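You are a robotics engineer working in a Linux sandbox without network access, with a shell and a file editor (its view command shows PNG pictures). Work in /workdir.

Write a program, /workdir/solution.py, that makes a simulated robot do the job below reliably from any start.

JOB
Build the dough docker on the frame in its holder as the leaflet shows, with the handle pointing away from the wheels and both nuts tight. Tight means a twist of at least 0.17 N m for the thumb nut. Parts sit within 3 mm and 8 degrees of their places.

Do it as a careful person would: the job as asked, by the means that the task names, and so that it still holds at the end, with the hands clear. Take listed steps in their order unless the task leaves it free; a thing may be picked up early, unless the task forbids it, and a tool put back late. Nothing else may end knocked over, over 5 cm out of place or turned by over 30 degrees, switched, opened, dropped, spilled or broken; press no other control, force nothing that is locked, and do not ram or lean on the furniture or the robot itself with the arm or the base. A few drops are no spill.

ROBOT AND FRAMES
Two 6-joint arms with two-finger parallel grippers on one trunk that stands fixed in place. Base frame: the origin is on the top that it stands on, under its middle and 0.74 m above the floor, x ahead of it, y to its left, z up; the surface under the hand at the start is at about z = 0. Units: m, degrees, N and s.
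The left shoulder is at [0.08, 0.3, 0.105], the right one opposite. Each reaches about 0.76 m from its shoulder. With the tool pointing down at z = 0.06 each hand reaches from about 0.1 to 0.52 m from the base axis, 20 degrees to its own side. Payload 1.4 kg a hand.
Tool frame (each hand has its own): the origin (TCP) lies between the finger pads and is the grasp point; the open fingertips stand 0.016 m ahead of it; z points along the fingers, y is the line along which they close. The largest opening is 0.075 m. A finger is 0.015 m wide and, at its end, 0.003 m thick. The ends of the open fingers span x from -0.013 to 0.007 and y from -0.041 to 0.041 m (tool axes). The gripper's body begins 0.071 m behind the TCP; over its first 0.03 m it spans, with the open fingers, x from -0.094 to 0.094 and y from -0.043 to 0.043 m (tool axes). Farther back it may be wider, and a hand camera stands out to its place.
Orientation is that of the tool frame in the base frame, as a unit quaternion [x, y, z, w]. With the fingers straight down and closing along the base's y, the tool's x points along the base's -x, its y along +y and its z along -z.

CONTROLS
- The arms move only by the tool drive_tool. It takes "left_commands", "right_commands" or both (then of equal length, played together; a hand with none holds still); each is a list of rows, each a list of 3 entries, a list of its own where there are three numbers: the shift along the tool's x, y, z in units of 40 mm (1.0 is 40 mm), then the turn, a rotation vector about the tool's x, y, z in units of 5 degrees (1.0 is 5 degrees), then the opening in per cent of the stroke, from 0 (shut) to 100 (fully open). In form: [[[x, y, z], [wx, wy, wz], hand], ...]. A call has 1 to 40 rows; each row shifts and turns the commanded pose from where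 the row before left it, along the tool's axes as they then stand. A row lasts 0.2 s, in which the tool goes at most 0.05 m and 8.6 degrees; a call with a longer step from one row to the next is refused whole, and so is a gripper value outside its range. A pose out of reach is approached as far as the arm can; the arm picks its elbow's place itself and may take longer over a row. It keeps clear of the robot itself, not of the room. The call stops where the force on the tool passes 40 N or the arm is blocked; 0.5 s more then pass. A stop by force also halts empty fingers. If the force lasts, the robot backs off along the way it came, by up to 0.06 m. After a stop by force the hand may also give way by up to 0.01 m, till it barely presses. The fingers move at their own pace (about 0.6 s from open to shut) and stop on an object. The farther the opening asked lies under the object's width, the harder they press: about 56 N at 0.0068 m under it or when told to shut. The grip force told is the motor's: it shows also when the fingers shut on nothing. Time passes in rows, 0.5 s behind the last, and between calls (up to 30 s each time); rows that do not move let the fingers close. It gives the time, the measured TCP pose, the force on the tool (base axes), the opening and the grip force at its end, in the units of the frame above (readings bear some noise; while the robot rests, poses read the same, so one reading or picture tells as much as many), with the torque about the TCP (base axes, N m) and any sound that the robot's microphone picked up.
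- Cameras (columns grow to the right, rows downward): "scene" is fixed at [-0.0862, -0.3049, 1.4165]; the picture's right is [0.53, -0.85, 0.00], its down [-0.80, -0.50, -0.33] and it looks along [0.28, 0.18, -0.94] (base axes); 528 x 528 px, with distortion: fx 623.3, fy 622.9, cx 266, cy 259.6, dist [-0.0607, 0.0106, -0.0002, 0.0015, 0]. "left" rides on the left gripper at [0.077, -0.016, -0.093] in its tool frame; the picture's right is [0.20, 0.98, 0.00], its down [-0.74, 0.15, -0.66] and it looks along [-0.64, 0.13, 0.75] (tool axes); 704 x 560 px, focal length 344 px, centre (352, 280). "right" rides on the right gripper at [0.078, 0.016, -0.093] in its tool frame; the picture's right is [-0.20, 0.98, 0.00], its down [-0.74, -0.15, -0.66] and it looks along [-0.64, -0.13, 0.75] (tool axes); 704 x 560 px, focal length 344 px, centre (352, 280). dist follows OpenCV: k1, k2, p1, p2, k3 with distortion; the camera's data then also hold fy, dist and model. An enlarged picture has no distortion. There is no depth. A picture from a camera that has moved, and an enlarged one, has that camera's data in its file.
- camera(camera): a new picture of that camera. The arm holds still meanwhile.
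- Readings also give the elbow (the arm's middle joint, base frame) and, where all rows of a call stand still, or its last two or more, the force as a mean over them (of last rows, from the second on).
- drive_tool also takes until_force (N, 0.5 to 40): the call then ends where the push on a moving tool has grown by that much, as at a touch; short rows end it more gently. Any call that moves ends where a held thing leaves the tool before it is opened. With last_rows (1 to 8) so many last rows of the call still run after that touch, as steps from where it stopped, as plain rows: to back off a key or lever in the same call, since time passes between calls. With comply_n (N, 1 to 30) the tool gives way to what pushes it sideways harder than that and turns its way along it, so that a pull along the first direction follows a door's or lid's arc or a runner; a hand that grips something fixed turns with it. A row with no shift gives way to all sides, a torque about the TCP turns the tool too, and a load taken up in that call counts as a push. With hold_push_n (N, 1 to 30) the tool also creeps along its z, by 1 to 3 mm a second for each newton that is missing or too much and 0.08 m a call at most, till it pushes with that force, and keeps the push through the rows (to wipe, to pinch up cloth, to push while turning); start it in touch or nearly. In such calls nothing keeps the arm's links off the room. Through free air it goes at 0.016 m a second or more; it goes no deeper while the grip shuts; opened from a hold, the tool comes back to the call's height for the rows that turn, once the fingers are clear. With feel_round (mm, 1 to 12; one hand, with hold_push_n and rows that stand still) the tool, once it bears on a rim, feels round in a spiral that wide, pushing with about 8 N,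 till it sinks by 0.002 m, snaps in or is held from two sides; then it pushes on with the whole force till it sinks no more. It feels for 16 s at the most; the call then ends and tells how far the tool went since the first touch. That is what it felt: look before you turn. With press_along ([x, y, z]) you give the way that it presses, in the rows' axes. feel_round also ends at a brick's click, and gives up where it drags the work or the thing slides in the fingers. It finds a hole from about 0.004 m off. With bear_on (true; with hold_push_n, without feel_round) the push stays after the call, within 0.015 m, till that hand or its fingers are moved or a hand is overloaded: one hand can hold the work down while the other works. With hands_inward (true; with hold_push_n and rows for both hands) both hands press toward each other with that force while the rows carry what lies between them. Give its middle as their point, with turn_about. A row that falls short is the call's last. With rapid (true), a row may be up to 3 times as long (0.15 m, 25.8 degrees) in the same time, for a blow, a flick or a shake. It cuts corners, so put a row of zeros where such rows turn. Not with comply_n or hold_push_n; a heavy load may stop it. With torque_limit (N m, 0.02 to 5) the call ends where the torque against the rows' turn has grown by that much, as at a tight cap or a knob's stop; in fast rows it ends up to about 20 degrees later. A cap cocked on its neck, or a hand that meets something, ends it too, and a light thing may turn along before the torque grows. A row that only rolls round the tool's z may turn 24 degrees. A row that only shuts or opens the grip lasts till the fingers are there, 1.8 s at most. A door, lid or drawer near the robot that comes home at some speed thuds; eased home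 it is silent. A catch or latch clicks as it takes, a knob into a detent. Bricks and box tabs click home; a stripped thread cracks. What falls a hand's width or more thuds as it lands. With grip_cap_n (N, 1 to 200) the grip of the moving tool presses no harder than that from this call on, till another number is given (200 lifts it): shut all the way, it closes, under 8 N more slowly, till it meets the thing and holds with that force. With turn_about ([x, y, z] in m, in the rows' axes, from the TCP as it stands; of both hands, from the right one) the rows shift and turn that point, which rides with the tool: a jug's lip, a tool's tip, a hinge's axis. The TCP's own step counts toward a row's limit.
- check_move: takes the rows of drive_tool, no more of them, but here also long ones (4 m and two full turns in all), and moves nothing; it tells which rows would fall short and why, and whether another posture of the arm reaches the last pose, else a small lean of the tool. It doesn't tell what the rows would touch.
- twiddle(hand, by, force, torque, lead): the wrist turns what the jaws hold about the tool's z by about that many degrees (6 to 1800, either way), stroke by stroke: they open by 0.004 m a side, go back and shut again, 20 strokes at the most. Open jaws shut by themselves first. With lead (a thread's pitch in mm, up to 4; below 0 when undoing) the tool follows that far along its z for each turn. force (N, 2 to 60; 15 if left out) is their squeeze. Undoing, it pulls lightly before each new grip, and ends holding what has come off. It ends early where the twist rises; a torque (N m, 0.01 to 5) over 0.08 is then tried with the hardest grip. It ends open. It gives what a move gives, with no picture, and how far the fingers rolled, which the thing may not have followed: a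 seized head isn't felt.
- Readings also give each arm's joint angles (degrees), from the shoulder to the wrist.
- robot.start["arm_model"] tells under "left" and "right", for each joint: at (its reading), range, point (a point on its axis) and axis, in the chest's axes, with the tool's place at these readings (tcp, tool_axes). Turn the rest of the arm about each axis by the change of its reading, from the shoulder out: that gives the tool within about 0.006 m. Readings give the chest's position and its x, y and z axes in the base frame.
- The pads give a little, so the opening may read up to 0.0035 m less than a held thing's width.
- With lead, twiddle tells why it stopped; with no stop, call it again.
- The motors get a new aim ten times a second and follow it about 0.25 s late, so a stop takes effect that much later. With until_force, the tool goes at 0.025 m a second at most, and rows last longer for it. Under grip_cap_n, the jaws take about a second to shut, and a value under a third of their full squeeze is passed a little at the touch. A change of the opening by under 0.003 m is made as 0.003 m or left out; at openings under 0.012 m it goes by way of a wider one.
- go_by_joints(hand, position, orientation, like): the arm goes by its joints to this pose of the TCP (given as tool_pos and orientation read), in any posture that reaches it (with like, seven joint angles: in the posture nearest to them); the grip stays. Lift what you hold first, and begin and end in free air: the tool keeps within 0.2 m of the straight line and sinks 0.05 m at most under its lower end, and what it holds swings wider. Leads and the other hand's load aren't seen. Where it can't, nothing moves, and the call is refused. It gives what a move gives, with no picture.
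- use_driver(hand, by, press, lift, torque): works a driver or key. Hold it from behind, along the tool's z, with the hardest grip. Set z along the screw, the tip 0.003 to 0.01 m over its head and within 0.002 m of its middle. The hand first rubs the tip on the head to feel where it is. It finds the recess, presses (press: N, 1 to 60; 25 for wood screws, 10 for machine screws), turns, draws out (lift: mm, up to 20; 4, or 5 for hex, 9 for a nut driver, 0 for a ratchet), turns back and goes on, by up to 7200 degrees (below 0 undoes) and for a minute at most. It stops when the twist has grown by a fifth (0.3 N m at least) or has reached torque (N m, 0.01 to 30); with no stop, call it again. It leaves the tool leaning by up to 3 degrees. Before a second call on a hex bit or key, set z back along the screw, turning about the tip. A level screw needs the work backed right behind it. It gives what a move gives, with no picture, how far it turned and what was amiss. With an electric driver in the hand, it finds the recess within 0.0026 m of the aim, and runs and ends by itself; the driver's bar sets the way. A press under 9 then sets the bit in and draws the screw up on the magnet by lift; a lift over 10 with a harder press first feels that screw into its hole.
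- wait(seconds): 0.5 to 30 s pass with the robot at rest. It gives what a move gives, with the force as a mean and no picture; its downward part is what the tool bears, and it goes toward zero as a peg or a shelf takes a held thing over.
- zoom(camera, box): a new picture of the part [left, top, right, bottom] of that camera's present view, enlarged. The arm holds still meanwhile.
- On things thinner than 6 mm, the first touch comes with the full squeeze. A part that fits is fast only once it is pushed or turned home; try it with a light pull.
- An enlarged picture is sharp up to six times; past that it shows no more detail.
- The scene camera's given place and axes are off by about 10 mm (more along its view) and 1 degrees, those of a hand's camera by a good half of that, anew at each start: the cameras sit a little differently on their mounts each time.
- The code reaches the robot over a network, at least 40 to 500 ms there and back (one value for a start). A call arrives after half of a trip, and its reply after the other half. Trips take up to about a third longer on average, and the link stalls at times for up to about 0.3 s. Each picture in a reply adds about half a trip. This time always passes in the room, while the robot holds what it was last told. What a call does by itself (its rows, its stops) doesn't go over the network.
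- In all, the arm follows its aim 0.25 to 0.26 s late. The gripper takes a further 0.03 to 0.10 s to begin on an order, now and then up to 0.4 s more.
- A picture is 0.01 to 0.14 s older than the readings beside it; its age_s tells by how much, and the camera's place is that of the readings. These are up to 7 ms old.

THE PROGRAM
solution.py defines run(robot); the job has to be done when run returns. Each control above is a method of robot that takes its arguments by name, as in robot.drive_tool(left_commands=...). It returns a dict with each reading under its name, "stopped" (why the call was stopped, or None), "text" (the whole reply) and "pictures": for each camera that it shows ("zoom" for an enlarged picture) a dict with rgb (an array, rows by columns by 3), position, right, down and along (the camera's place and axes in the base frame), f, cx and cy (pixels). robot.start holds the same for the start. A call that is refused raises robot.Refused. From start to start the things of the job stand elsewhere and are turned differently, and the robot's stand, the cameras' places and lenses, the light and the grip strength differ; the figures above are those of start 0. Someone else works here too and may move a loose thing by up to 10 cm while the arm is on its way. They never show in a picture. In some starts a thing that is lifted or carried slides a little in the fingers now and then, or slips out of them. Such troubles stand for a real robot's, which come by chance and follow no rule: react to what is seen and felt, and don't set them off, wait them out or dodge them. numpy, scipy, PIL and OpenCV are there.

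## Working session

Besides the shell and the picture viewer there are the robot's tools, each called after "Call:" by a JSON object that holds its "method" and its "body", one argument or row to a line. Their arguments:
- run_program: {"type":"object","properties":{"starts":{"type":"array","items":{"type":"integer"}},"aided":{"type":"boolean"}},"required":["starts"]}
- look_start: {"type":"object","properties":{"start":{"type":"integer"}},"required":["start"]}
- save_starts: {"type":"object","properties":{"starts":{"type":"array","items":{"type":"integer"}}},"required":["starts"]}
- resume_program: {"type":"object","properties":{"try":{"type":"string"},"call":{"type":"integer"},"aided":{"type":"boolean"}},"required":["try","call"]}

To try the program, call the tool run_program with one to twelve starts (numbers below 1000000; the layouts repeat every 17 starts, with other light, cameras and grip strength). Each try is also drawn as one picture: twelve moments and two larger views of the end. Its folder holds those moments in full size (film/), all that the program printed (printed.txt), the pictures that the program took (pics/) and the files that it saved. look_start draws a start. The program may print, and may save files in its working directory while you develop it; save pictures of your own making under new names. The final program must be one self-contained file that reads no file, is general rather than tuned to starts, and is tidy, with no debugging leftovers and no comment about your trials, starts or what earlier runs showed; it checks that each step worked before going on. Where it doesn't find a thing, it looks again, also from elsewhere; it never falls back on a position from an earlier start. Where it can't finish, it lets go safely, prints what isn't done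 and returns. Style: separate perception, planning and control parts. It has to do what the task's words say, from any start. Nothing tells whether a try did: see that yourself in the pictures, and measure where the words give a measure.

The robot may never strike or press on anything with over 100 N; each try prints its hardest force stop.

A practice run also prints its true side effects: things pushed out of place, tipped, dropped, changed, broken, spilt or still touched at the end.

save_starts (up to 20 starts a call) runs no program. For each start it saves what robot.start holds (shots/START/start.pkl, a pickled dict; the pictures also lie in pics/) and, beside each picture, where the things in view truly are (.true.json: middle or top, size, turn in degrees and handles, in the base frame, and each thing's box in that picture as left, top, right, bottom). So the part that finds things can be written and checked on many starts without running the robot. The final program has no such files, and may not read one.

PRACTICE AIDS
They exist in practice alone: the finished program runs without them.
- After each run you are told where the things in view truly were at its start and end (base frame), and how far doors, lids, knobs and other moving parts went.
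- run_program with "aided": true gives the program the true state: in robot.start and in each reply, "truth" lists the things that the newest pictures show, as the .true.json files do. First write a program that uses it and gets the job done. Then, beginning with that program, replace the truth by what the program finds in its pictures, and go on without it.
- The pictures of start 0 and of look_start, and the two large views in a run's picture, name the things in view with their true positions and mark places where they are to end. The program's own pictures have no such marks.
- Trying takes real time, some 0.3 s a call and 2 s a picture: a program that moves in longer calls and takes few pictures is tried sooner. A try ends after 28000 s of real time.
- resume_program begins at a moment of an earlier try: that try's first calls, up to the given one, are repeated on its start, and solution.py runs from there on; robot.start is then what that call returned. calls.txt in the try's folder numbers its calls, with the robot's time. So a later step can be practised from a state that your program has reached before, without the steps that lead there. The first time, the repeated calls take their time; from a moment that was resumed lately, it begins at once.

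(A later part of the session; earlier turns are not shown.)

View /tmp/lay.png

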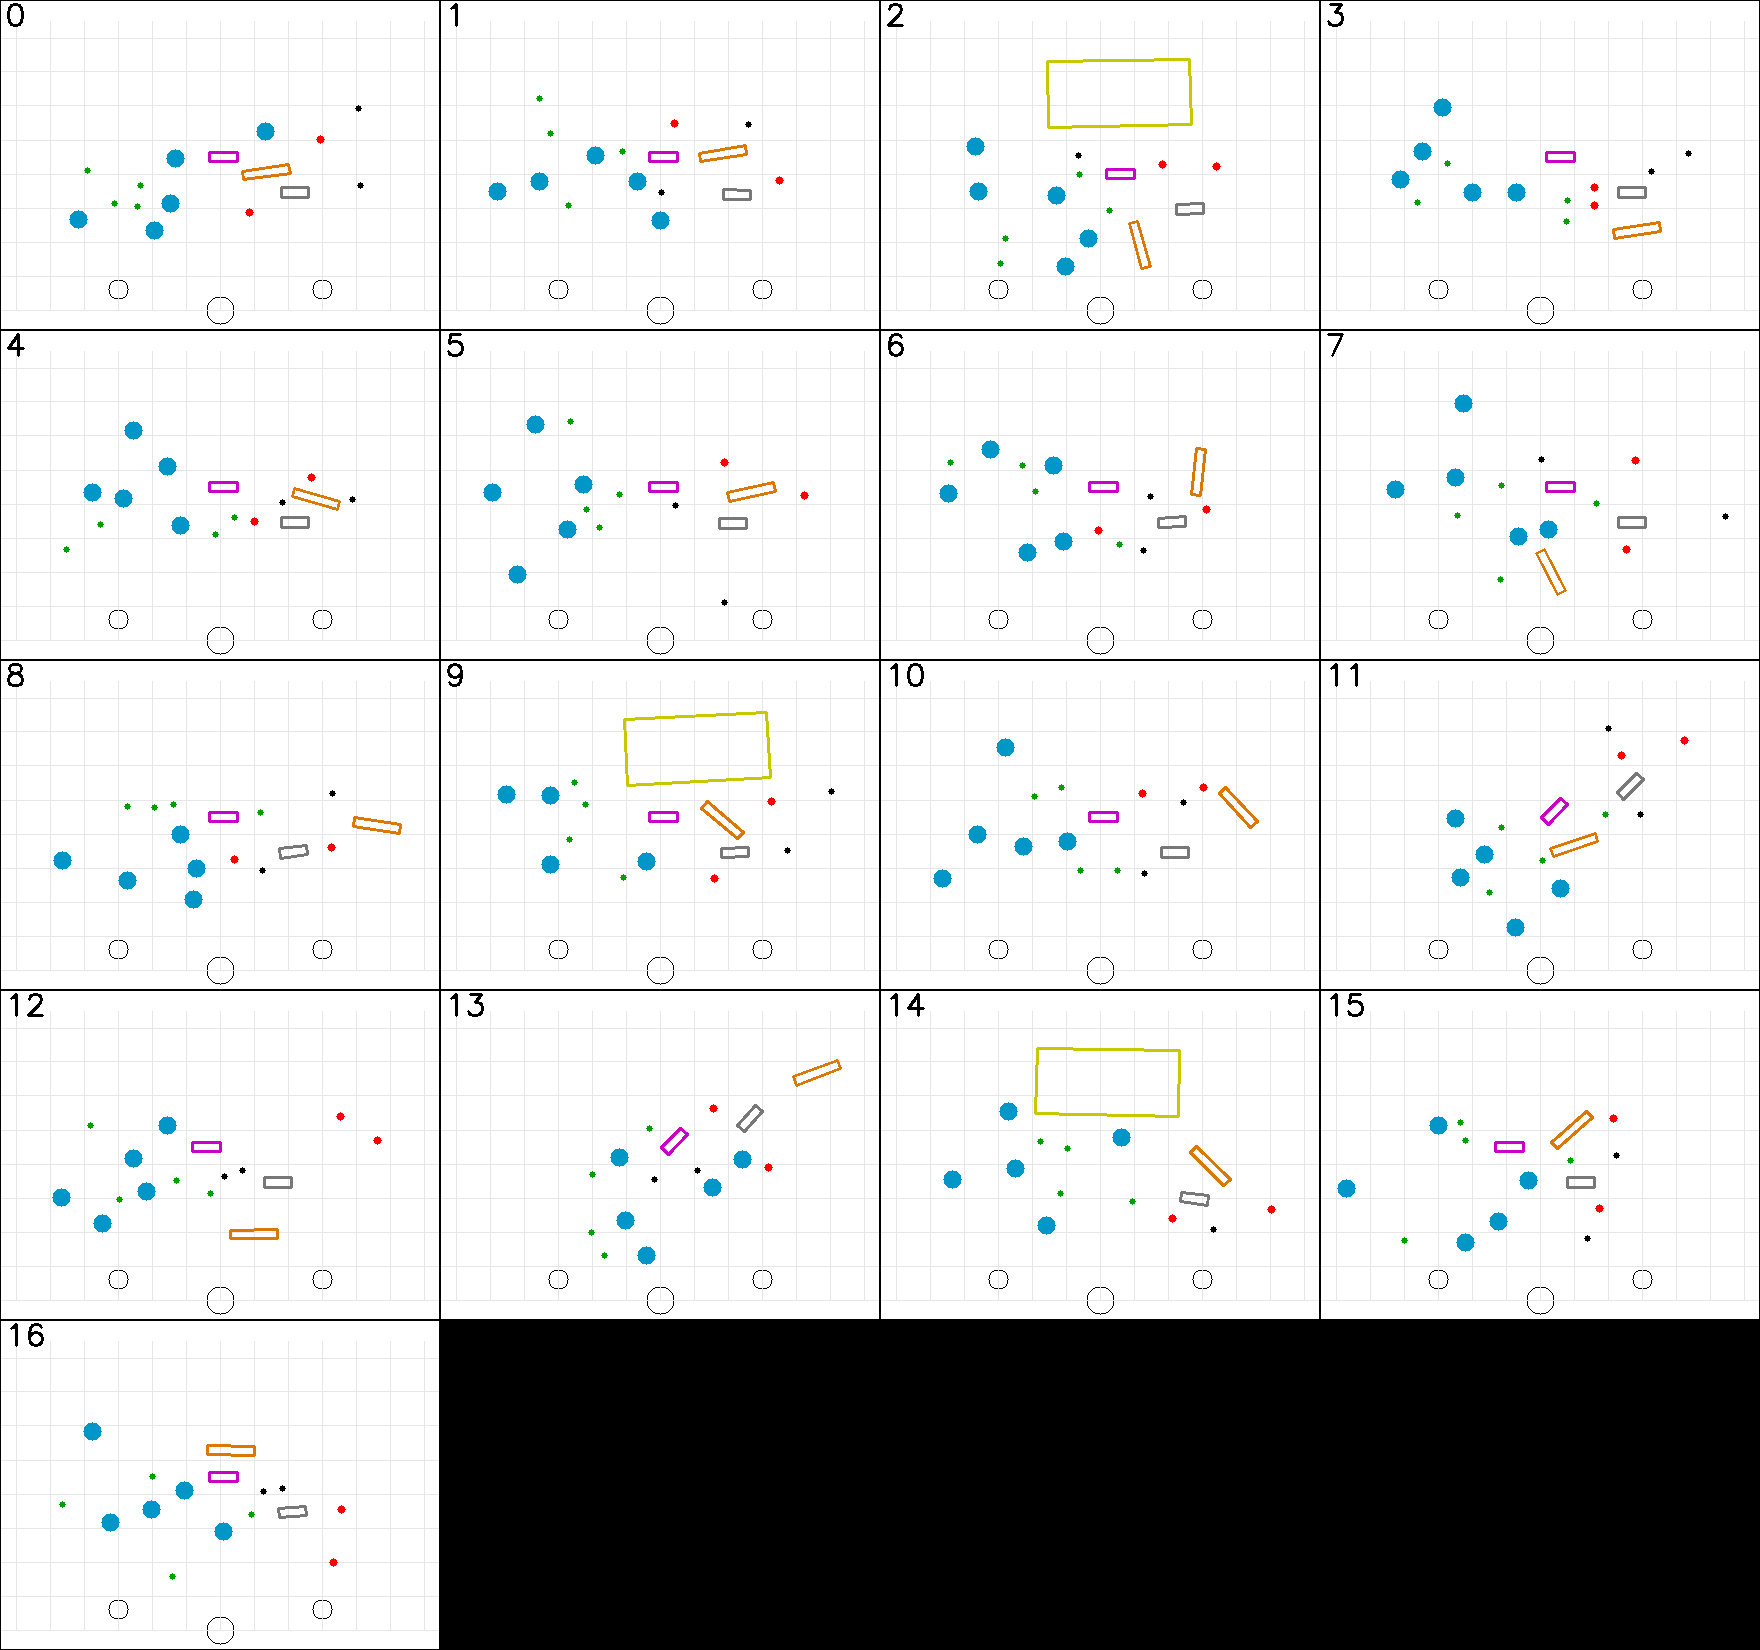

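```bash
mkdir -p /workdir/dev && cd /workdir/dev && cat > kin0.py <<'EOF'
import numpy as np
from scipy.spatial.transform import Rotation as Rot
L1,L2,L3,OX,OZ,BEND=0.264,0.2522,0.0739,0.044,0.1664,13.75
def tool_rot(yaw,tilt):
    """tool z leans by tilt (deg) from straight down toward heading yaw"""
    return (Rot.from_euler('z',yaw,degrees=True)*Rot.from_euler('y',180-tilt,degrees=True)).as_matrix()
def ik(side,p,R):
    s=1 if side=='left' else -1
    W=np.asarray(p)-R@[OX,0,OZ]-[0.06,0.3*s,0.105]
    az=np.arctan2(W[1],W[0]); r=np.hypot(W[0],W[1])-0.02
    c,sn=np.cos(az),np.sin(az)
    Q=np.array([[c,sn,0],[-sn,c,0],[0,0,1]])@R
    z=Q[:,2]
    pitch=np.arctan2(z[0],z[2])%(2*np.pi)
    side_a=np.arcsin(np.clip(z[1],-1,1))
    a,b=r-L3*np.sin(pitch),W[2]-L3*np.cos(pitch)
    d=np.hypot(a,b)
    ce=(d*d-L1*L1-L2*L2)/(2*L1*L2)
    if abs(ce)>1: return None
    e=np.arccos(ce)
    q2=np.arctan2(a,b)-np.arctan2(L2*np.sin(e),L1+L2*np.cos(e))
    q4=e+np.radians(BEND); q5=pitch-q2-q4
    x0=np.array([np.cos(pitch),0,-np.sin(pitch)]); y0=np.cross(z,x0)
    roll=np.arctan2(Q[:,0]@y0,Q[:,0]@x0)
    return np.degrees([az,q2,q4,q5,side_a,roll])
LO=np.array([-148,-88,2,-88,-88,-118]);HI=np.array([148,118,175,88,88,118])
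def ok(side,p,R,m=3):
    q=ik(side,p,R)
    return q is not None and (q>LO+m).all() and (q<HI-m).all() and q[2]>BEND+12
if __name__=='__main__':
    print(ik('left',[0.3958,0.297,0.1092],Rot.from_quat([-0.001,1.0,-0.002,-0.01]).as_matrix()))
    print(ik('right',[0.3978,-0.2958,0.1285],Rot.from_quat([-0.001,1.0,0.003,0.001]).as_matrix()))
    for side,p in (('left',[.45,.018,.175]),('right',[.45,.018,.175]),('right',[.45,-.038,.175]),('right',[.45,.118,.175]),('left',[.45,-.032,.175]),('right',[.71,-.2,.035]),('right',[.67,-.42,.015]),('left',[.138,.292,.012]),('right',[.138,.292,.012]),('right',[.11,-.19,.03])):
        print(side,p)
        for tilt in (-60,-45,-30,-15,0,15,20,25,30,35,40,45,60,75,90):
            ys=[y for y in range(-180,180,5) if ok(side,p,tool_rot(y,tilt))]
            runs=[]
            for y in ys:
                if runs and y-runs[-1][1]==5: runs[-1][1]=y
                else: runs.append([y,y])
            if runs: print('   tilt',tilt,runs)
EOF
python3 kin0.py
cd /workdir; cat > solution.py <<'EOF'
import numpy as np, time, os, sys
from scipy.spatial.transform import Rotation as Rot
def run(robot):
    print(os.getcwd(), os.listdir('.'), os.cpu_count(), [m for m in dir(robot) if not m.startswith('_')])
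    def show(r,t):
        print('%.1fs'%(time.time()-t), list(r['pictures'].keys()), r['stopped'], r['clock'], r['left_tool_pos'], r['left_orientation'], r['left_wrist_force'], r['left_width'])
    t=time.time(); r=robot.drive_tool(left_commands=[[[0,0,0],[0,0,0],100]]); show(r,t); print(r['text']); print(r.keys())
    for i in range(2):
        t=time.time(); r=robot.drive_tool(left_commands=[[[0,0,0],[0,0,0],100]]); show(r,t)
    for d in (1,-1,.025,.025,.025,.025,-.025,-.025,-.025,-.025):
        t=time.time(); r=robot.drive_tool(left_commands=[[[0,d,0],[0,0,0],100]]); show(r,t)
    for d in (.025,.025,.025,.025,-.025,-.025,-.025,-.025):
        t=time.time(); r=robot.drive_tool(left_commands=[[[0,0,d],[0,0,0],100]]); show(r,t)
    t=time.time(); r=robot.drive_tool(left_commands=[[[0,0,0],[0,0,0],100]]*40); show(r,t)
    t=time.time(); r=robot.wait(seconds=1); show(r,t)
    t=time.time(); r=robot.camera(camera='left'); print(time.time()-t, r.keys(), r['text'])
    t=time.time(); r=robot.zoom(camera='left',box=[300,170,417,263]); print(time.time()-t, r.keys(), r['text'], r['pictures']['zoom']['rgb'].shape)
    t=time.time(); r=robot.zoom(camera='left',box=[300,100,400,300]); print(time.time()-t, r.keys(), r['text'], r['pictures']['zoom']['rgb'].shape)
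    t=time.time(); r=robot.check_move(left_commands=[[[0,0,-4],[0,0,0],100]]); print(time.time()-t, r)
EOF
```

```text
[-0.33572538 25.20930852 77.46957182 78.46540251 -0.237014   -0.44795006]
[ 0.49399135 24.69059571 73.59404495 81.59815001  0.34288976  0.37975056]
left [0.45, 0.018, 0.175]
   tilt -60 [[-155, -145], [75, 85]]
   tilt -45 [[-160, -145], [75, 85]]
   tilt -30 [[-160, -155], [80, 85]]
   tilt 25 [[-65, -5]]
   tilt 30 [[-80, 10]]
   tilt 35 [[-90, 20]]
   tilt 40 [[-95, 25]]
   tilt 45 [[-100, 25]]
   tilt 60 [[-105, 30]]
   tilt 75 [[-105, 35]]
   tilt 90 [[-100, 25]]
right [0.45, 0.018, 0.175]
   tilt -60 [[-80, -70], [150, 160]]
   tilt -45 [[-85, -75], [155, 160]]
   tilt -30 [[-85, -80], [160, 160]]
   tilt 30 [[10, 70]]
   tilt 35 [[-5, 85]]
   tilt 40 [[-15, 95]]
   tilt 45 [[-20, 100]]
   tilt 60 [[-25, 105]]
   tilt 75 [[-30, 110]]
   tilt 90 [[-25, 100]]
right [0.45, -0.038, 0.175]
   tilt -60 [[-85, -75], [145, 155]]
   tilt -45 [[-90, -75], [145, 155]]
   tilt -30 [[-90, -80], [150, 155]]
   tilt 25 [[-5, 70]]
   tilt 30 [[-15, 85]]
   tilt 35 [[-25, 90]]
   tilt 40 [[-30, 95]]
   tilt 45 [[-30, 100]]
   tilt 60 [[-35, 105]]
   tilt 75 [[-35, 105]]
   tilt 90 [[-30, 95]]
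right [0.45, 0.118, 0.175]
   tilt -60 [[-70, -70], [165, 165]]
   tilt 45 [[20, 75]]
   tilt 60 [[-5, 100]]
   tilt 75 [[-15, 110]]
   tilt 90 [[-20, 115]]
left [0.45, -0.032, 0.175]
   tilt -60 [[-160, -150], [70, 80]]
   tilt -45 [[-160, -155], [75, 80]]
   tilt -30 [[-165, -165]]
   tilt 30 [[-60, -20]]
   tilt 35 [[-80, 0]]
   tilt 40 [[-90, 10]]
   tilt 45 [[-95, 15]]
   tilt 60 [[-105, 25]]
   tilt 75 [[-110, 30]]
   tilt 90 [[-105, 25]]
right [0.71, -0.2, 0.035]
   tilt 60 [[-35, 50]]
   tilt 75 [[-45, 65]]
   tilt 90 [[-55, 70]]
right [0.67, -0.42, 0.015]
   tilt 40 [[-40, 15]]
   tilt 45 [[-50, 30]]
   tilt 60 [[-65, 45]]
   tilt 75 [[-75, 50]]
   tilt 90 [[-80, 55]]
left [0.138, 0.292, 0.012]
   tilt -60 [[-160, 155]]
   tilt -45 [[-165, 155]]
   tilt -30 [[-170, 160]]
   tilt -15 [[-165, 155]]
   tilt 0 [[-150, 135]]
   tilt 15 [[-115, 105]]
   tilt 20 [[-105, 95]]
   tilt 25 [[-95, 85]]
   tilt 30 [[-85, 70]]
   tilt 35 [[-70, -15], [5, 60]]
   tilt 40 [[-50, -15], [5, 40]]
right [0.138, 0.292, 0.012]
   tilt -60 [[-160, -160], [-35, -35]]
   tilt -45 [[-160, -160], [-35, -35]]
   tilt 35 [[50, 115]]
   tilt 40 [[40, 125]]
   tilt 45 [[30, 135]]
   tilt 60 [[20, 145]]
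   tilt 75 [[15, 150]]
   tilt 90 [[15, 150]]
right [0.11, -0.19, 0.03]
   tilt -60 [[-180, -170], [-100, 45], [85, 175]]
   tilt -45 [[-180, -165], [-95, 175]]
   tilt -30 [[-180, -140], [-100, 175]]
   tilt -15 [[-180, -140], [-85, 175]]
   tilt 0 [[-180, -165], [-65, 175]]
   tilt 15 [[-45, 175]]
   tilt 20 [[-40, 170]]
   tilt 25 [[-30, 165]]
   tilt 30 [[-25, 155]]
   tilt 35 [[-15, 145]]
   tilt 40 [[-5, 140]]
   tilt 45 [[5, 55], [75, 130]]
   tilt 60 [[85, 85]]
```

Call:
{"method": "run_program", "body": {
  "starts": [0],
  "aided": true
}}

```text
start 0: the program ran to its end; ended at 28 s after 27 calls; force stops 0; side effects: none; picture: runs/003_start0/film.png
truly, at the start (base frame, m): docker wheel middle [0.524, -0.135, 0.007], turned 58.0 degrees; spacer ring middle [0.41, 0.391, 0.005], turned -180.0 degrees; docker wheel middle [0.266, 0.417, 0.007], turned 150.0 degrees; spacer ring middle [0.305, 0.243, 0.005], turned 13.0 degrees; docker wheel middle [0.233, 0.193, 0.007], turned 3.0 degrees; spacer ring middle [0.366, 0.233, 0.005], turned -22.0 degrees; docker wheel middle [0.312, 0.147, 0.007], turned -101.0 degrees; spacer ring middle [0.312, 0.311, 0.005], turned 64.0 degrees; docker wheel middle [0.445, 0.131, 0.007], turned -150.0 degrees; long sleeve middle [0.366, -0.412, 0.021], turned -48.0 degrees; long sleeve middle [0.593, -0.406, 0.021], turned -81.0 degrees; docker handle middle [0.405, -0.136, 0.013], turned 98.0 degrees; top link middle [0.345, -0.22, 0.016], turned -90.0 degrees; thumb nut middle [0.501, -0.296, 0.009], turned 165.0 degrees; thumb nut middle [0.287, -0.088, 0.009], turned 102.0 degrees; docker frame middle [0.45, -0.01, 0.081], turned -90.0 degrees
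truly, at the end (base frame, m): docker wheel middle [0.524, -0.135, 0.007], turned 58.0 degrees; spacer ring middle [0.41, 0.391, 0.005], turned -180.0 degrees; docker wheel middle [0.266, 0.417, 0.007], turned 150.0 degrees; spacer ring middle [0.305, 0.243, 0.005], turned 13.0 degrees; docker wheel middle [0.233, 0.193, 0.007], turned 3.0 degrees; spacer ring middle [0.366, 0.233, 0.005], turned -22.0 degrees; docker wheel middle [0.312, 0.147, 0.007], turned -101.0 degrees; spacer ring middle [0.312, 0.311, 0.005], turned 64.0 degrees; docker wheel middle [0.445, 0.131, 0.007], turned -150.0 degrees; long sleeve middle [0.366, -0.412, 0.021], turned -48.0 degrees; long sleeve middle [0.593, -0.406, 0.021], turned -81.0 degrees; docker handle middle [0.405, -0.136, 0.013], turned 98.0 degrees; top link middle [0.345, -0.22, 0.016], turned -90.0 degrees; thumb nut middle [0.501, -0.296, 0.009], turned 165.0 degrees; thumb nut middle [0.287, -0.088, 0.009], turned 102.0 degrees; docker frame middle [0.45, -0.01, 0.081], turned -90.0 degrees
oint 4 at its end (1 is at the shoulder); short by 0.121 m and 0.0 degrees; no clear posture reaches the last pose from here; it does with the tool turned by [0.0, -30.0, 0.0] degrees about the base axes)', 'truth': [{'name': 'docker wheel', 'centre': [0.524, -0.135, 0.007], 'size': [0.056, 0.054, 0.014], 'yaw': 58.0, 'tilt': 0, 'foot_top_z': [0.0, 0.014]}, {'name': 'spacer ring', 'centre': [0.41, 0.391, 0.005], 'size': [0.023, 0.023, 0.01], 'yaw': -180.0, 'tilt': 0, 'foot_top_z': [0.0, 0.01]}, {'name': 'docker wheel', 'centre': [0.266, 0.417, 0.007], 'size': [0.056, 0.054, 0.014], 'yaw': 150.0, 'tilt': 0, 'foot_top_z': [0.0, 0.014]}, {'name': 'spacer ring', 'centre': [0.305, 0.243, 0.005], 'size': [0.023, 0.023, 0.01], 'yaw': 13.0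, 'tilt': 0, 'foot_top_z': [0.0, 0.01]}, {'name': 'docker wheel', 'centre': [0.233, 0.193, 0.007], 'size': [0.056, 0.054, 0.014], 'yaw': 3.0, 'tilt': 0, 'foot_top_z': [0.0, 0.014]}, {'name': 'spacer ring', 'centre': [0.366, 0.233, 0.005], 'size': [0.023, 0.023, 0.01], 'yaw': -22.0, 'tilt': 0, 'foot_top_z': [0.0, 0.01]}, {'name': 'docker wheel', 'centre': [0.312, 0.147, 0.007], 'size': [0.056, 0.054, 0.014], 'yaw': -101.0, 'tilt': 0, 'foot_top_z': [0.0, 0.014]}, {'name': 'spacer ring', 'centre': [0.312, 0.311, 0.005], 'size': [0.023, 0.023, 0.01], 'yaw': 64.0, 'tilt': 0, 'foot_top_z': [0.0, 0.01]}, {'name': 'docker wheel', 'centre': [0.445, 0.131, 0.007], 'size': [0.056, 0.054, 0.014], 'yaw': -150.0, 'tilt': 0, 'foot_top_z': [0.0, 0.014]}, {'name': 'long sleeve', 'centre': [0.366, -0.412, 0.021], 'size': [0.023, 0.023, 0.043], 'yaw': -48.0, 'tilt': 0, 'foot_top_z': [0.0, 0.043]}, {'name': 'long sleeve', 'centre': [0.593, -0.406, 0.021], 'size': [0.023, 0.023, 0.043], 'yaw': -81.0, 'tilt': 0, 'foot_top_z': [0.0, 0.043]}, {'name': 'docker handle', 'centre': [0.405, -0.136, 0.013], 'size': [0.138, 0.026, 0.026], 'yaw': 98.0, 'tilt': 0, 'foot_top_z': [0.0, 0.026]}, {'name': 'top link', 'centre': [0.345, -0.22, 0.016], 'size': [0.08, 0.028, 0.008], 'yaw': -90.0, 'tilt': 0, 'foot_top_z': [0.012, 0.02]}, {'name': 'thumb nut', 'centre': [0.501, -0.296, 0.009], 'size': [0.024, 0.024, 0.017], 'yaw': 165.0, 'tilt': 0, 'foot_top_z': [0.0, 0.017]}, {'name': 'thumb nut', 'centre': [0.287, -0.088, 0.009], 'size': [0.024, 0.024, 0.017], 'yaw': 102.0, 'tilt': 0, 'foot_top_z': [0.0, 0.017]}, {'name': 'docker frame', 'centre': [0.45, -0.01, 0.081], 'size': [0.08, 0.028, 0.137], 'yaw': -90.0, 'tilt': 0, 'foot_top_z': [0.013, 0.15]}], 'pictures': {}}
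```

```bash
cd /workdir; cut -c1-420 runs/003_start0/printed.txt; ls runs/003_start0/pics | head -20
```

```text
/workdir/runs/003_start0 ['.link', 'solution.py', 'printed.txt', 'pics'] 2 ['Refused', 'start']
0.9s [] None 0.8 [0.3958, 0.2968, 0.1092] [0.0, 1.0, -0.002, -0.01] [0.8, 0.2, 0.9] 0.075
clock: 0.8
left_tool_pos: [0.3958, 0.2968, 0.1092]
left_orientation: [0.0, 1.0, -0.002, -0.01]
left_wrist_force: [0.8, 0.2, 0.9]
left_mean force: [0.49, -0.16, 0.05]
left_wrist_torque: [0.01, -0.01, 0.0]
left_width: 0.075
left_grip_force: 0.1
left_joint angles: [0.4, 25.1, 0.0, 77.6, 78.4, 89.8, 0.4]
left_elbow: [0.1917, 0.2991, 0.344]
right_tool_pos: [0.3979, -0.2955, 0.1285]
right_orientation: [-0.001, 1.0, 0.003, 0.001]
right_wrist_force: [-0.6, 0.8, 0.2]
right_mean force: [0.01, 0.15, 0.03]
right_wrist_torque: [0.02, 0.01, 0.02]
right_width: 0.075
right_grip_force: 0.0
right_joint angles: [0.5, 24.7, 0.0, 73.6, 81.6, 89.6, 0.4]
right_elbow: [0.19, -0.2991, 0.3449]
left joints allow a turn about the tool's z of: [120.0, -120.0]
chest position: [0.0001, -0.0, 0.1051]
chest axes: [[1.0, 0.0, 0.0], [0.0, 1.0, 0.0], [0.0, 0.0, 1.0]]
dict_keys(['stopped', 'text', 'clock', 'left_tool_pos', 'left_orientation', 'left_wrist_force', 'left_mean force', 'left_wrist_torque', 'left_width', 'left_grip_force', 'left_joint angles', 'left_elbow', 'right_tool_pos', 'right_orientation', 'right_wrist_force', 'right_mean force', 'right_wrist_torque', 'right_width', 'right_grip_force', 'right_joint angles', 'right_elbow', "left joints allow a turn about the tool's
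0.9s [] None 1.6 [0.3958, 0.2968, 0.1092] [0.0, 1.0, -0.002, -0.01] [0.4, -0.8, -0.2] 0.075
0.8s [] None 2.4 [0.3958, 0.2968, 0.1092] [0.0, 1.0, -0.002, -0.01] [0.2, 0.1, 0.0] 0.075
0.9s [] None 3.2 [0.3958, 0.3346, 0.1097] [-0.002, 1.0, -0.002, -0.009] [-3.0, -0.3, -2.0] 0.075
0.9s [] None 4.0 [0.3963, 0.2963, 0.1083] [0.0, 1.0, -0.002, -0.01] [5.2, -0.1, 1.6] 0.075
0.9s [] None 4.8 [0.396, 0.2962, 0.1079] [0.001, 1.0, -0.002, -0.011] [1.4, -1.3, 0.8] 0.075
1.0s [] None 5.6 [0.3956, 0.2968, 0.1077] [0.0, 1.0, -0.002, -0.012] [1.6, -1.6, 0.7] 0.075
1.8s [] None 6.4 [0.3955, 0.2981, 0.1078] [-0.001, 1.0, -0.002, -0.012] [2.8, -0.6, 1.2] 0.075
1.0s [] None 7.2 [0.3955, 0.2992, 0.1072] [-0.002, 1.0, -0.002, -0.011] [2.0, -0.1, 1.2] 0.075
0.8s [] None 8.0 [0.3955, 0.2993, 0.1072] [-0.002, 1.0, -0.002, -0.011] [2.2, -0.9, 0.8] 0.075
1.1s [] None 8.8 [0.3952, 0.2992, 0.1072] [-0.002, 1.0, -0.002, -0.012] [2.8, -0.6, 1.4] 0.075
1.1s [] None 9.6 [0.3951, 0.2988, 0.1075] [-0.001, 1.0, -0.002, -0.011] [1.5, -0.3, 0.3] 0.075
1.0s [] None 10.4 [0.3949, 0.298, 0.1077] [0.0, 1.0, -0.002, -0.011] [0.7, 0.0, 0.2] 0.075
1.0s [] None 11.2 [0.395, 0.2979, 0.1077] [0.0, 1.0, -0.002, -0.011] [-0.7, 0.5, -0.5] 0.075
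1.6s [] None 12.0 [0.3953, 0.2978, 0.1076] [0.0, 1.0, -0.002, -0.01] [0.9, 0.2, 0.5] 0.075
0.8s [] None 12.8 [0.3958, 0.2976, 0.1073] [0.0, 1.0, -0.002, -0.01] [0.8, 0.6, 0.6] 0.075
0.9s [] None 13.6 [0.3962, 0.2976, 0.1066] [0.0, 1.0, -0.002, -0.01] [1.3, 0.3, 1.3] 0.075
1.0s [] None 14.4 [0.3949, 0.298, 0.1058] [0.0, 1.0, -0.002, -0.011] [-5.9, 0.6, -2.7] 0.075
0.9s [] None 15.2 [0.3949, 0.2975, 0.106] [0.0, 1.0, -0.002, -0.011] [-0.4, 0.0, -0.9] 0.075
0.9s [] None 16.0 [0.3951, 0.2977, 0.1065] [0.0, 1.0, -0.002, -0.011] [-1.3, 0.6, -1.5] 0.075
1.0s [] None 16.9 [0.395, 0.2976, 0.1081] [-0.001, 1.0, -0.002, -0.011] [3.8, 0.5, -0.5] 0.075
9.2s [] None 25.5 [0.3953, 0.2971, 0.1082] [0.0, 1.0, -0.002, -0.011] [-0.9, -0.6, -0.7] 0.075
2.4s [] None 27.1 [0.3954, 0.2971, 0.1082] [0.0, 1.0, -0.002, -0.011] [-1.0, 0.8, -1.0] 0.075
1.388167142868042 dict_keys(['stopped', 'text', 'taken', 'truth', 'pictures']) taken
0.8704347610473633 dict_keys(['stopped', 'text', '6.02 times; it has an f, cx and cy of its own', 'truth', 'pictures']) 6.02 times; it has an f, cx and cy of its own (560, 704, 3)
0.8346078395843506 dict_keys(['stopped', 'text', '2.80 times; it has an f, cx and cy of its own', 'truth', 'pictures']) 2.80 times; it has an f, cx and cy of its own (560, 704, 3)
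0.3369638919830322 {'stopped': None, 'text': 'left hand would fall short: row 1 (row 1: joint 4 at its end (1 is at the shoulder); short by 0.121 m and 0.0 degrees; no clear posture reaches the last pose from here; it does with the tool turned by [0.0, -30.0, 0.0] degrees about the base axes)', 'left hand would fall short': 'row 1 (row 1: joint 4 at its end (1 is at the shoulder); short by 0.121 m and 0.0 degrees; no
000_left.json
000_left.png
000_right.json
000_right.png
000_scene.json
000_scene.png
028_left.json
028_left.png
029_zoom.json
029_zoom.png
030_zoom.json
030_zoom.png
```

```bash
cd /workdir/dev && cat > lib0.py <<'EOF'
import numpy as np, time, os, sys, pickle
from scipy.spatial.transform import Rotation as Rot
L1,L2,L3,OX,OZ,BEND=0.264,0.2522,0.0739,0.044,0.1664,13.75
def tool_rot(yaw,tilt):
    return (Rot.from_euler('z',yaw,degrees=True)*Rot.from_euler('y',180-tilt,degrees=True)).as_matrix()
def ik(side,p,R):
    s=1 if side=='left' else -1
    W=np.asarray(p)-R@[OX,0,OZ]-[0.06,0.3*s,0.105]
    az=np.arctan2(W[1],W[0]); r=np.hypot(W[0],W[1])-0.02
    c,sn=np.cos(az),np.sin(az)
    Q=np.array([[c,sn,0],[-sn,c,0],[0,0,1]])@R
    z=Q[:,2]
    pitch=np.arctan2(z[0],z[2])%(2*np.pi)
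    side_a=np.arcsin(np.clip(z[1],-1,1))
    a,b=r-L3*np.sin(pitch),W[2]-L3*np.cos(pitch)
    d=np.hypot(a,b)
    ce=(d*d-L1*L1-L2*L2)/(2*L1*L2)
    if abs(ce)>1: return None
    e=np.arccos(ce)
    q2=np.arctan2(a,b)-np.arctan2(L2*np.sin(e),L1+L2*np.cos(e))
    q4=e+np.radians(BEND); q5=pitch-q2-q4
    x0=np.array([np.cos(pitch),0,-np.sin(pitch)]); y0=np.cross(z,x0)
    roll=np.arctan2(Q[:,0]@y0,Q[:,0]@x0)
    return np.degrees([az,q2,q4,q5,side_a,roll])
def fk(side,q):
    s=1 if side=='left' else -1
    az,q2,q4,q5,sa,roll=np.radians(q)
    f=q2+q4-np.radians(BEND); pitch=q2+q4+q5
    r=0.02+L1*np.sin(q2)+L2*np.sin(f)+L3*np.sin(pitch); h=L1*np.cos(q2)+L2*np.cos(f)+L3*np.cos(pitch)
    R=Rot.from_euler('ZYXZ',[az,pitch,-sa,roll]).as_matrix()
    return np.array([0.06+r*np.cos(az),0.3*s+r*np.sin(az),0.105+h])+R@[OX,0,OZ],R
LO=np.array([-148,-88,2,-88,-88,-118]);HI=np.array([148,118,175,88,88,118])
def ok(side,p,R,m=1):
    q=ik(side,p,R)
    return q is not None and (q>LO+m).all() and (q<HI-m).all() and q[2]>BEND+8
class Bot:
    def __init__(s,robot):
        s.r=robot; s.last=robot.start; s.open={'left':100,'right':100}; s.n=0; s.log=[]
    def pose(s,h): return np.array(s.last[h+'_tool_pos']),Rot.from_quat(s.last[h+'_orientation']).as_matrix()
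    def rows(s,h,path):
        out=[]
        for (p0,R0),(p1,R1) in zip(path[:-1],path[1:]):
            out.append([(R0.T@(p1-p0)/0.04).tolist(),(Rot.from_matrix(R0.T@R1).as_rotvec(degrees=True)/5).tolist(),s.open[h]])
        return out
    def drive(s,h,rows,**kw):
        for i in range(0,len(rows),40):
            s.last=s.r.drive_tool(**{h+'_commands':rows[i:i+40]},**kw)
            if s.last['stopped']: print('STOP',s.last['stopped']); break
        return s.last
    def line(s,h,p,R=None,step=0.03,rest=1,**kw):
        p0,R0=s.pose(h); p=np.array(p,float); R=R0 if R is None else R
        w=Rot.from_matrix(R0.T@R).as_rotvec()
        n=int(max(np.linalg.norm(p-p0)/step,np.degrees(np.linalg.norm(w))/7))+1
        path=[(p0+(p-p0)*t,R0@Rot.from_rotvec(w*t).as_matrix()) for t in list(np.linspace(0,1,n+1))+[1]*rest]
        return s.drive(h,s.rows(h,path),**kw)
    def joints(s,h,p,R,fix=True):
        assert ok(h,p,R),(h,p,ik(h,p,R))
        q0=ik(h,*s.pose(h)); q1=ik(h,p,R)
        for n in range(1,100):
            path=[fk(h,q0+(q1-q0)*t) for t in np.linspace(0,1,n+1)]
            rows=s.rows(h,path)
            if max(np.linalg.norm(r[0]) for r in rows)<1 and max(np.linalg.norm(r[1]) for r in rows)<1.6: break
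        s.drive(h,rows)
        e=s.pose(h); print('moved',h,np.round((e[0]-p)*1e3,1),np.round(Rot.from_matrix(e[1]@R.T).as_rotvec(degrees=True),1))
        if fix: s.line(h,p,R)
    def grip(s,h,o,**kw):
        s.open[h]=o; return s.drive(h,[[[0,0,0],[0,0,0],o]]*2,**kw)
    def save(s,name,p,r):
        p=dict(p); p['readings']={k:v for k,v in s.last.items() if k not in('pictures','text')}; p['truth']=r.get('truth')
        pickle.dump(p,open(name+'.pkl','wb')); return p
    def cam(s,c,name):
        r=s.r.camera(camera=c); return s.save(name,r['pictures'][c],r)
    def zoom(s,c,pic,P,k,name):
        d=np.array(P)-pic['position']; z=d@pic['along']
        u,v=pic['cx']+pic['f']*(d@pic['right'])/z,pic['cy']+pic['f']*(d@pic['down'])/z
        H,W=pic['rgb'].shape[:2]; w,hh=W/k/2,H/k/2
        u=np.clip(u,w,W-w); v=np.clip(v,hh,H-hh)
        r=s.r.zoom(camera=c,box=[int(u-w),int(v-hh),int(u+w),int(v+hh)]); return s.save(name,r['pictures']['zoom'],r)
EOF
cat > exp1.py <<'EOF'
def run(robot):
    b=Bot(robot)
    b.joints('right',[0.33,-0.25,0.2],tool_rot(20,30))
    b.joints('right',[0.33,-0.02,0.17],tool_rot(90,45))
    p=b.cam('right','side'); b.zoom('right',p,[0.40,0.3,0.18],3,'side_z'); b.zoom('right',p,[0.40,0.3,0.11],6,'side_z6')
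    b.cam('left','l_open'); b.grip('left',0); pl=b.cam('left','l_shut'); b.zoom('left',pl,b.pose('left')[0],4,'l_shut_z')
    b.zoom('right',p,[0.40,0.3,0.11],6,'side_z6shut')
    b.grip('left',100)
    b.joints('right',[0.36,-0.12,0.2],tool_rot(45,35))
    b.joints('left',[0.38,0.2,0.2],tool_rot(-20,35))
    b.joints('left',[0.45,0.018,0.185],tool_rot(-36,35))
    p=b.cam('left','post_l'); b.zoom('left',p,[0.45,0.018,0.14],3,'post_l_z'); b.zoom('left',p,[0.45,-0.038,0.14],4,'post_l_z2')
    p=b.cam('right','post_r'); b.zoom('right',p,[0.45,0.018,0.16],3,'post_r_z')
    b.joints('left',[0.33,0.2,0.2],tool_rot(-20,25))
    b.joints('left',[0.33,0.14,0.07],tool_rot(-30,10))
    p=b.cam('left','wheel'); b.zoom('left',p,[0.312,0.147,0.007],3,'wheel_z')
    b.joints('left',[0.37,0.233,0.06],tool_rot(-10,10))
    p=b.cam('left','ring'); b.zoom('left',p,[0.366,0.233,0.005],4,'ring_z')
    b.joints('right',[0.36,-0.22,0.08],tool_rot(10,10))
    p=b.cam('right','link'); b.zoom('right',p,[0.345,-0.22,0.016],2,'link_z'); b.zoom('right',p,[0.41,-0.19,0.016],3,'handle_z')
    b.joints('right',[0.37,-0.412,0.09],tool_rot(-20,10))
    p=b.cam('right','sleeve'); b.zoom('right',p,[0.366,-0.412,0.03],3,'sleeve_z')
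    b.joints('right',[0.50,-0.296,0.06],tool_rot(0,30))
    p=b.cam('right','nut'); b.zoom('right',p,[0.501,-0.296,0.01],3,'nut_z')
EOF
cat lib0.py exp1.py > ../solution.py
cat > show.py <<'EOF'
import sys,pickle,cv2,numpy as np
def load(f):
    if f.endswith('.pkl'): return pickle.load(open(f,'rb'))['rgb'][:,:,::-1].copy()
    return cv2.imread(f)
def sheet(files,out,cols=3,scale=1.0,flip=False):
    ims=[]
    for f in files:
        im=load(f) if isinstance(f,str) else f[1]
        if flip: im=im[::-1,::-1].copy()
        if im.shape[:2]!=(560,704):
            k=min(560/im.shape[0],704/im.shape[1]); im=cv2.resize(im,None,fx=k,fy=k); c=np.zeros((560,704,3),np.uint8); c[:im.shape[0],:im.shape[1]]=im[:560,:704]; im=c
        im=cv2.resize(im,None,fx=scale,fy=scale,interpolation=cv2.INTER_AREA)
        cv2.putText(im,(f if isinstance(f,str) else f[0]).split('/')[-1][:40],(4,14),0,.5,(0,255,255),1); ims.append(im)
    while len(ims)%cols: ims.append(ims[0]*0)
    cv2.imwrite(out,np.vstack([np.hstack(ims[i:i+cols]) for i in range(0,len(ims),cols)]))
if __name__=='__main__':
    sheet(sys.argv[5:],sys.argv[1],int(sys.argv[2]),float(sys.argv[3]),int(sys.argv[4]))
EOF
python3 -c "
from lib0 import *
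q=np.array([20,30,70,50,25,40.]);print(ik('left',*fk('left',q)))"
```

```text
Traceback (most recent call last):
  File "<string>", line 3, in <module>
    q=np.array([20,30,70,50,25,40.]);print(ik('left',*fk('left',q)))
                                                      ~~^^^^^^^^^^
  File "/workdir/dev/lib0.py", line 30, in fk
    R=Rot.from_euler('ZYXZ',[az,pitch,-sa,roll]).as_matrix()
      ~~~~~~~~~~~~~~^^^^^^^^^^^^^^^^^^^^^^^^^^^^
  File "scipy/spatial/transform/_rotation.pyx", line 1413, in scipy.spatial.transform._rotation.Rotation.from_euler
ValueError: Expected axis specification to be a non-empty string of upto 3 characters, got ZYXZ
```

Call:
{"method": "run_program", "body": {
  "starts": [0],
  "aided": true
}}

```text
start 0: the program crashed; ended at 0 s after 0 calls; force stops 0; side effects: none; picture: runs/004_start0/film.png
truly, at the start (base frame, m): docker wheel middle [0.524, -0.135, 0.007], turned 58.0 degrees; spacer ring middle [0.41, 0.391, 0.005], turned -180.0 degrees; docker wheel middle [0.266, 0.417, 0.007], turned 150.0 degrees; spacer ring middle [0.305, 0.243, 0.005], turned 13.0 degrees; docker wheel middle [0.233, 0.193, 0.007], turned 3.0 degrees; spacer ring middle [0.366, 0.233, 0.005], turned -22.0 degrees; docker wheel middle [0.312, 0.147, 0.007], turned -101.0 degrees; spacer ring middle [0.312, 0.311, 0.005], turned 64.0 degrees; docker wheel middle [0.445, 0.131, 0.007], turned -150.0 degrees; long sleeve middle [0.366, -0.412, 0.021], turned -48.0 degrees; long sleeve middle [0.593, -0.406, 0.021], turned -81.0 degrees; docker handle middle [0.405, -0.136, 0.013], turned 98.0 degrees; top link middle [0.345, -0.22, 0.016], turned -90.0 degrees; thumb nut middle [0.501, -0.296, 0.009], turned 165.0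 degrees; thumb nut middle [0.287, -0.088, 0.009], turned 102.0 degrees; docker frame middle [0.45, -0.01, 0.081], turned -90.0 degrees
truly, at the end (base frame, m): docker wheel middle [0.524, -0.135, 0.007], turned 58.0 degrees; spacer ring middle [0.41, 0.391, 0.005], turned -180.0 degrees; docker wheel middle [0.266, 0.417, 0.007], turned 150.0 degrees; spacer ring middle [0.305, 0.243, 0.005], turned 13.0 degrees; docker wheel middle [0.233, 0.193, 0.007], turned 3.0 degrees; spacer ring middle [0.366, 0.233, 0.005], turned -22.0 degrees; docker wheel middle [0.312, 0.147, 0.007], turned -101.0 degrees; spacer ring middle [0.312, 0.311, 0.005], turned 64.0 degrees; docker wheel middle [0.445, 0.131, 0.007], turned -150.0 degrees; long sleeve middle [0.366, -0.412, 0.021], turned -48.0 degrees; long sleeve middle [0.593, -0.406, 0.021], turned -81.0 degrees; docker handle middle [0.405, -0.136, 0.013], turned 98.0 degrees; top link middle [0.345, -0.22, 0.016], turned -90.0 degrees; thumb nut middle [0.501, -0.296, 0.009], turned 165.0 degrees; thumb nut middle [0.287, -0.088, 0.009], turned 102.0 degrees; docker frame middle [0.45, -0.01, 0.081], turned -90.0 degrees
Traceback (most recent call last):
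  File "solution.py", line 81, in run
    b.joints('right',[0.33,-0.25,0.2],tool_rot(20,30))
    ~~~~~~~~^^^^^^^^^^^^^^^^^^^^^^^^^^^^^^^^^^^^^^^^^^
  File "solution.py", line 60, in joints
    path=[fk(h,q0+(q1-q0)*t) for t in np.linspace(0,1,n+1)]
          ~~^^^^^^^^^^^^^^^^
  File "solution.py", line 30, in fk
    R=Rot.from_euler('ZYXZ',[az,pitch,-sa,roll]).as_matrix()
      ~~~~~~~~~~~~~~^^^^^^^^^^^^^^^^^^^^^^^^^^^^
  File "scipy/spatial/transform/_rotation.pyx", line 1413, in scipy.spatial.transform._rotation.Rotation.from_euler
ValueError: Expected axis specification to be a non-empty string of upto 3 characters, got ZYXZ
```

```bash
cd /workdir/dev && sed -i "s/R=Rot.from_euler('ZYXZ',\[az,pitch,-sa,roll\]).as_matrix()/R=(Rot.from_euler('ZYX',[az,pitch,-sa])*Rot.from_euler('z',roll)).as_matrix()/" lib0.py && cat lib0.py exp1.py > ../solution.py && python3 -c "
from lib0 import *
q=np.array([20,30,70,50,25,40.]);print(ik('left',*fk('left',q)))
import re
for l in open('exp1.py'):
    m=re.search(r'b.joints(\(.*\))',l)
    if m: a=eval(m.group(1)); print(ok(*a),np.round(ik(*a)) if ik(*a) is not None else None)
"
```

```text
[20. 30. 70. 50. 25. 40.]
True [  9. -15. 103.  63.   6. -10.]
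True [ 36.   5.  95.  49.  35. -45.]
True [ 28.  -3.  95.  55.  10. -14.]
True [-17.  -7.  98.  54.  -2.   3.]
True [-36.  26.  63.  56.  -0.   0.]
True [-20.  -8.  96.  67.   0.  -0.]
True [-31.  11. 105.  55.   0.  -1.]
True [-12.  12. 106.  53.   0.  -2.]
True [ 15.   9. 104.  57.  -1.   5.]
True [-20.  13.  97.  60.  -0.   0.]
True [ 1. 21. 97. 32. -0.  1.]
```

Call:
{"method": "run_program", "body": {
  "starts": [0],
  "aided": true
}}

```text
start 0: the program ran to its end; ended at 37 s after 47 calls; force stops 0; side effects: none; picture: runs/005_start0/film.png
truly, at the start (base frame, m): docker wheel middle [0.524, -0.135, 0.007], turned 58.0 degrees; spacer ring middle [0.41, 0.391, 0.005], turned -180.0 degrees; docker wheel middle [0.266, 0.417, 0.007], turned 150.0 degrees; spacer ring middle [0.305, 0.243, 0.005], turned 13.0 degrees; docker wheel middle [0.233, 0.193, 0.007], turned 3.0 degrees; spacer ring middle [0.366, 0.233, 0.005], turned -22.0 degrees; docker wheel middle [0.312, 0.147, 0.007], turned -101.0 degrees; spacer ring middle [0.312, 0.311, 0.005], turned 64.0 degrees; docker wheel middle [0.445, 0.131, 0.007], turned -150.0 degrees; long sleeve middle [0.366, -0.412, 0.021], turned -48.0 degrees; long sleeve middle [0.593, -0.406, 0.021], turned -81.0 degrees; docker handle middle [0.405, -0.136, 0.013], turned 98.0 degrees; top link middle [0.345, -0.22, 0.016], turned -90.0 degrees; thumb nut middle [0.501, -0.296, 0.009], turned 165.0 degrees; thumb nut middle [0.287, -0.088, 0.009], turned 102.0 degrees; docker frame middle [0.45, -0.01, 0.081], turned -90.0 degrees
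truly, at the end (base frame, m): docker wheel middle [0.524, -0.135, 0.007], turned 58.0 degrees; spacer ring middle [0.41, 0.391, 0.005], turned -180.0 degrees; docker wheel middle [0.266, 0.417, 0.007], turned 150.0 degrees; spacer ring middle [0.305, 0.243, 0.005], turned 13.0 degrees; docker wheel middle [0.233, 0.193, 0.007], turned 3.0 degrees; spacer ring middle [0.366, 0.233, 0.005], turned -22.0 degrees; docker wheel middle [0.312, 0.147, 0.007], turned -101.0 degrees; spacer ring middle [0.312, 0.311, 0.005], turned 64.0 degrees; docker wheel middle [0.445, 0.131, 0.007], turned -150.0 degrees; long sleeve middle [0.366, -0.412, 0.021], turned -48.0 degrees; long sleeve middle [0.593, -0.406, 0.021], turned -81.0 degrees; docker handle middle [0.405, -0.136, 0.013], turned 98.0 degrees; top link middle [0.345, -0.22, 0.016], turned -90.0 degrees; thumb nut middle [0.501, -0.296, 0.009], turned 165.0 degrees; thumb nut middle [0.287, -0.088, 0.009], turned 102.0 degrees; docker frame middle [0.45, -0.01, 0.081], turned -90.0 degrees
moved right [ 1.  -2.7 -2.3] [-0.2  0.7 -0.7]
moved right [-1.7 -0.2  3.3] [-0.1 -0.3 -0.2]
moved right [ 0.   3.8 -3.8] [0.1 0.7 0.9]
moved left [-0.1  1.2  0. ] [-0.1  0.3  0.3]
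moved left [1.6 2.7 2. ] [-0.1 -0.5  0.1]
moved left [-0.7 -4.3  2.1] [-0.   0.  -0.2]
moved left [4.2 1.7 1.6] [-0.1 -0.5  0.1]
moved left [-1.3 -0.2  0. ] [ 0.2  0.1 -0.4]
moved right [0.9 3.2 4.2] [ 0.3 -0.8  0.3]
moved right [-0.9 -3.3 -0.6] [-0.5  0.2 -0.1]
moved right [1.9 2.2 1. ] [ 0.6 -0.1 -0.3]
```

```bash
cd /workdir; R=$(ls -d runs/* | tail -1); cat $R/printed.txt; cd $R; python3 ../../dev/show.py /tmp/a.png 2 1 1 side.pkl side_z.pkl side_z6.pkl side_z6shut.pkl l_shut.pkl l_shut_z.pkl;  python3 ../../dev/show.py /tmp/b.png 2 1 1 post_l.pkl post_l_z.pkl post_l_z2.pkl post_r.pkl post_r_z.pkl wheel_z.pkl; python3 ../../dev/show.py /tmp/c.png 3 .8 1 ring_z.pkl link.pkl link_z.pkl handle_z.pkl sleeve_z.pkl nut_z.pkl
```

```text
moved right [ 1.  -2.7 -2.3] [-0.2  0.7 -0.7]
moved right [-1.7 -0.2  3.3] [-0.1 -0.3 -0.2]
moved right [ 0.   3.8 -3.8] [0.1 0.7 0.9]
moved left [-0.1  1.2  0. ] [-0.1  0.3  0.3]
moved left [1.6 2.7 2. ] [-0.1 -0.5  0.1]
moved left [-0.7 -4.3  2.1] [-0.   0.  -0.2]
moved left [4.2 1.7 1.6] [-0.1 -0.5  0.1]
moved left [-1.3 -0.2  0. ] [ 0.2  0.1 -0.4]
moved right [0.9 3.2 4.2] [ 0.3 -0.8  0.3]
moved right [-0.9 -3.3 -0.6] [-0.5  0.2 -0.1]
moved right [1.9 2.2 1. ] [ 0.6 -0.1 -0.3]
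```

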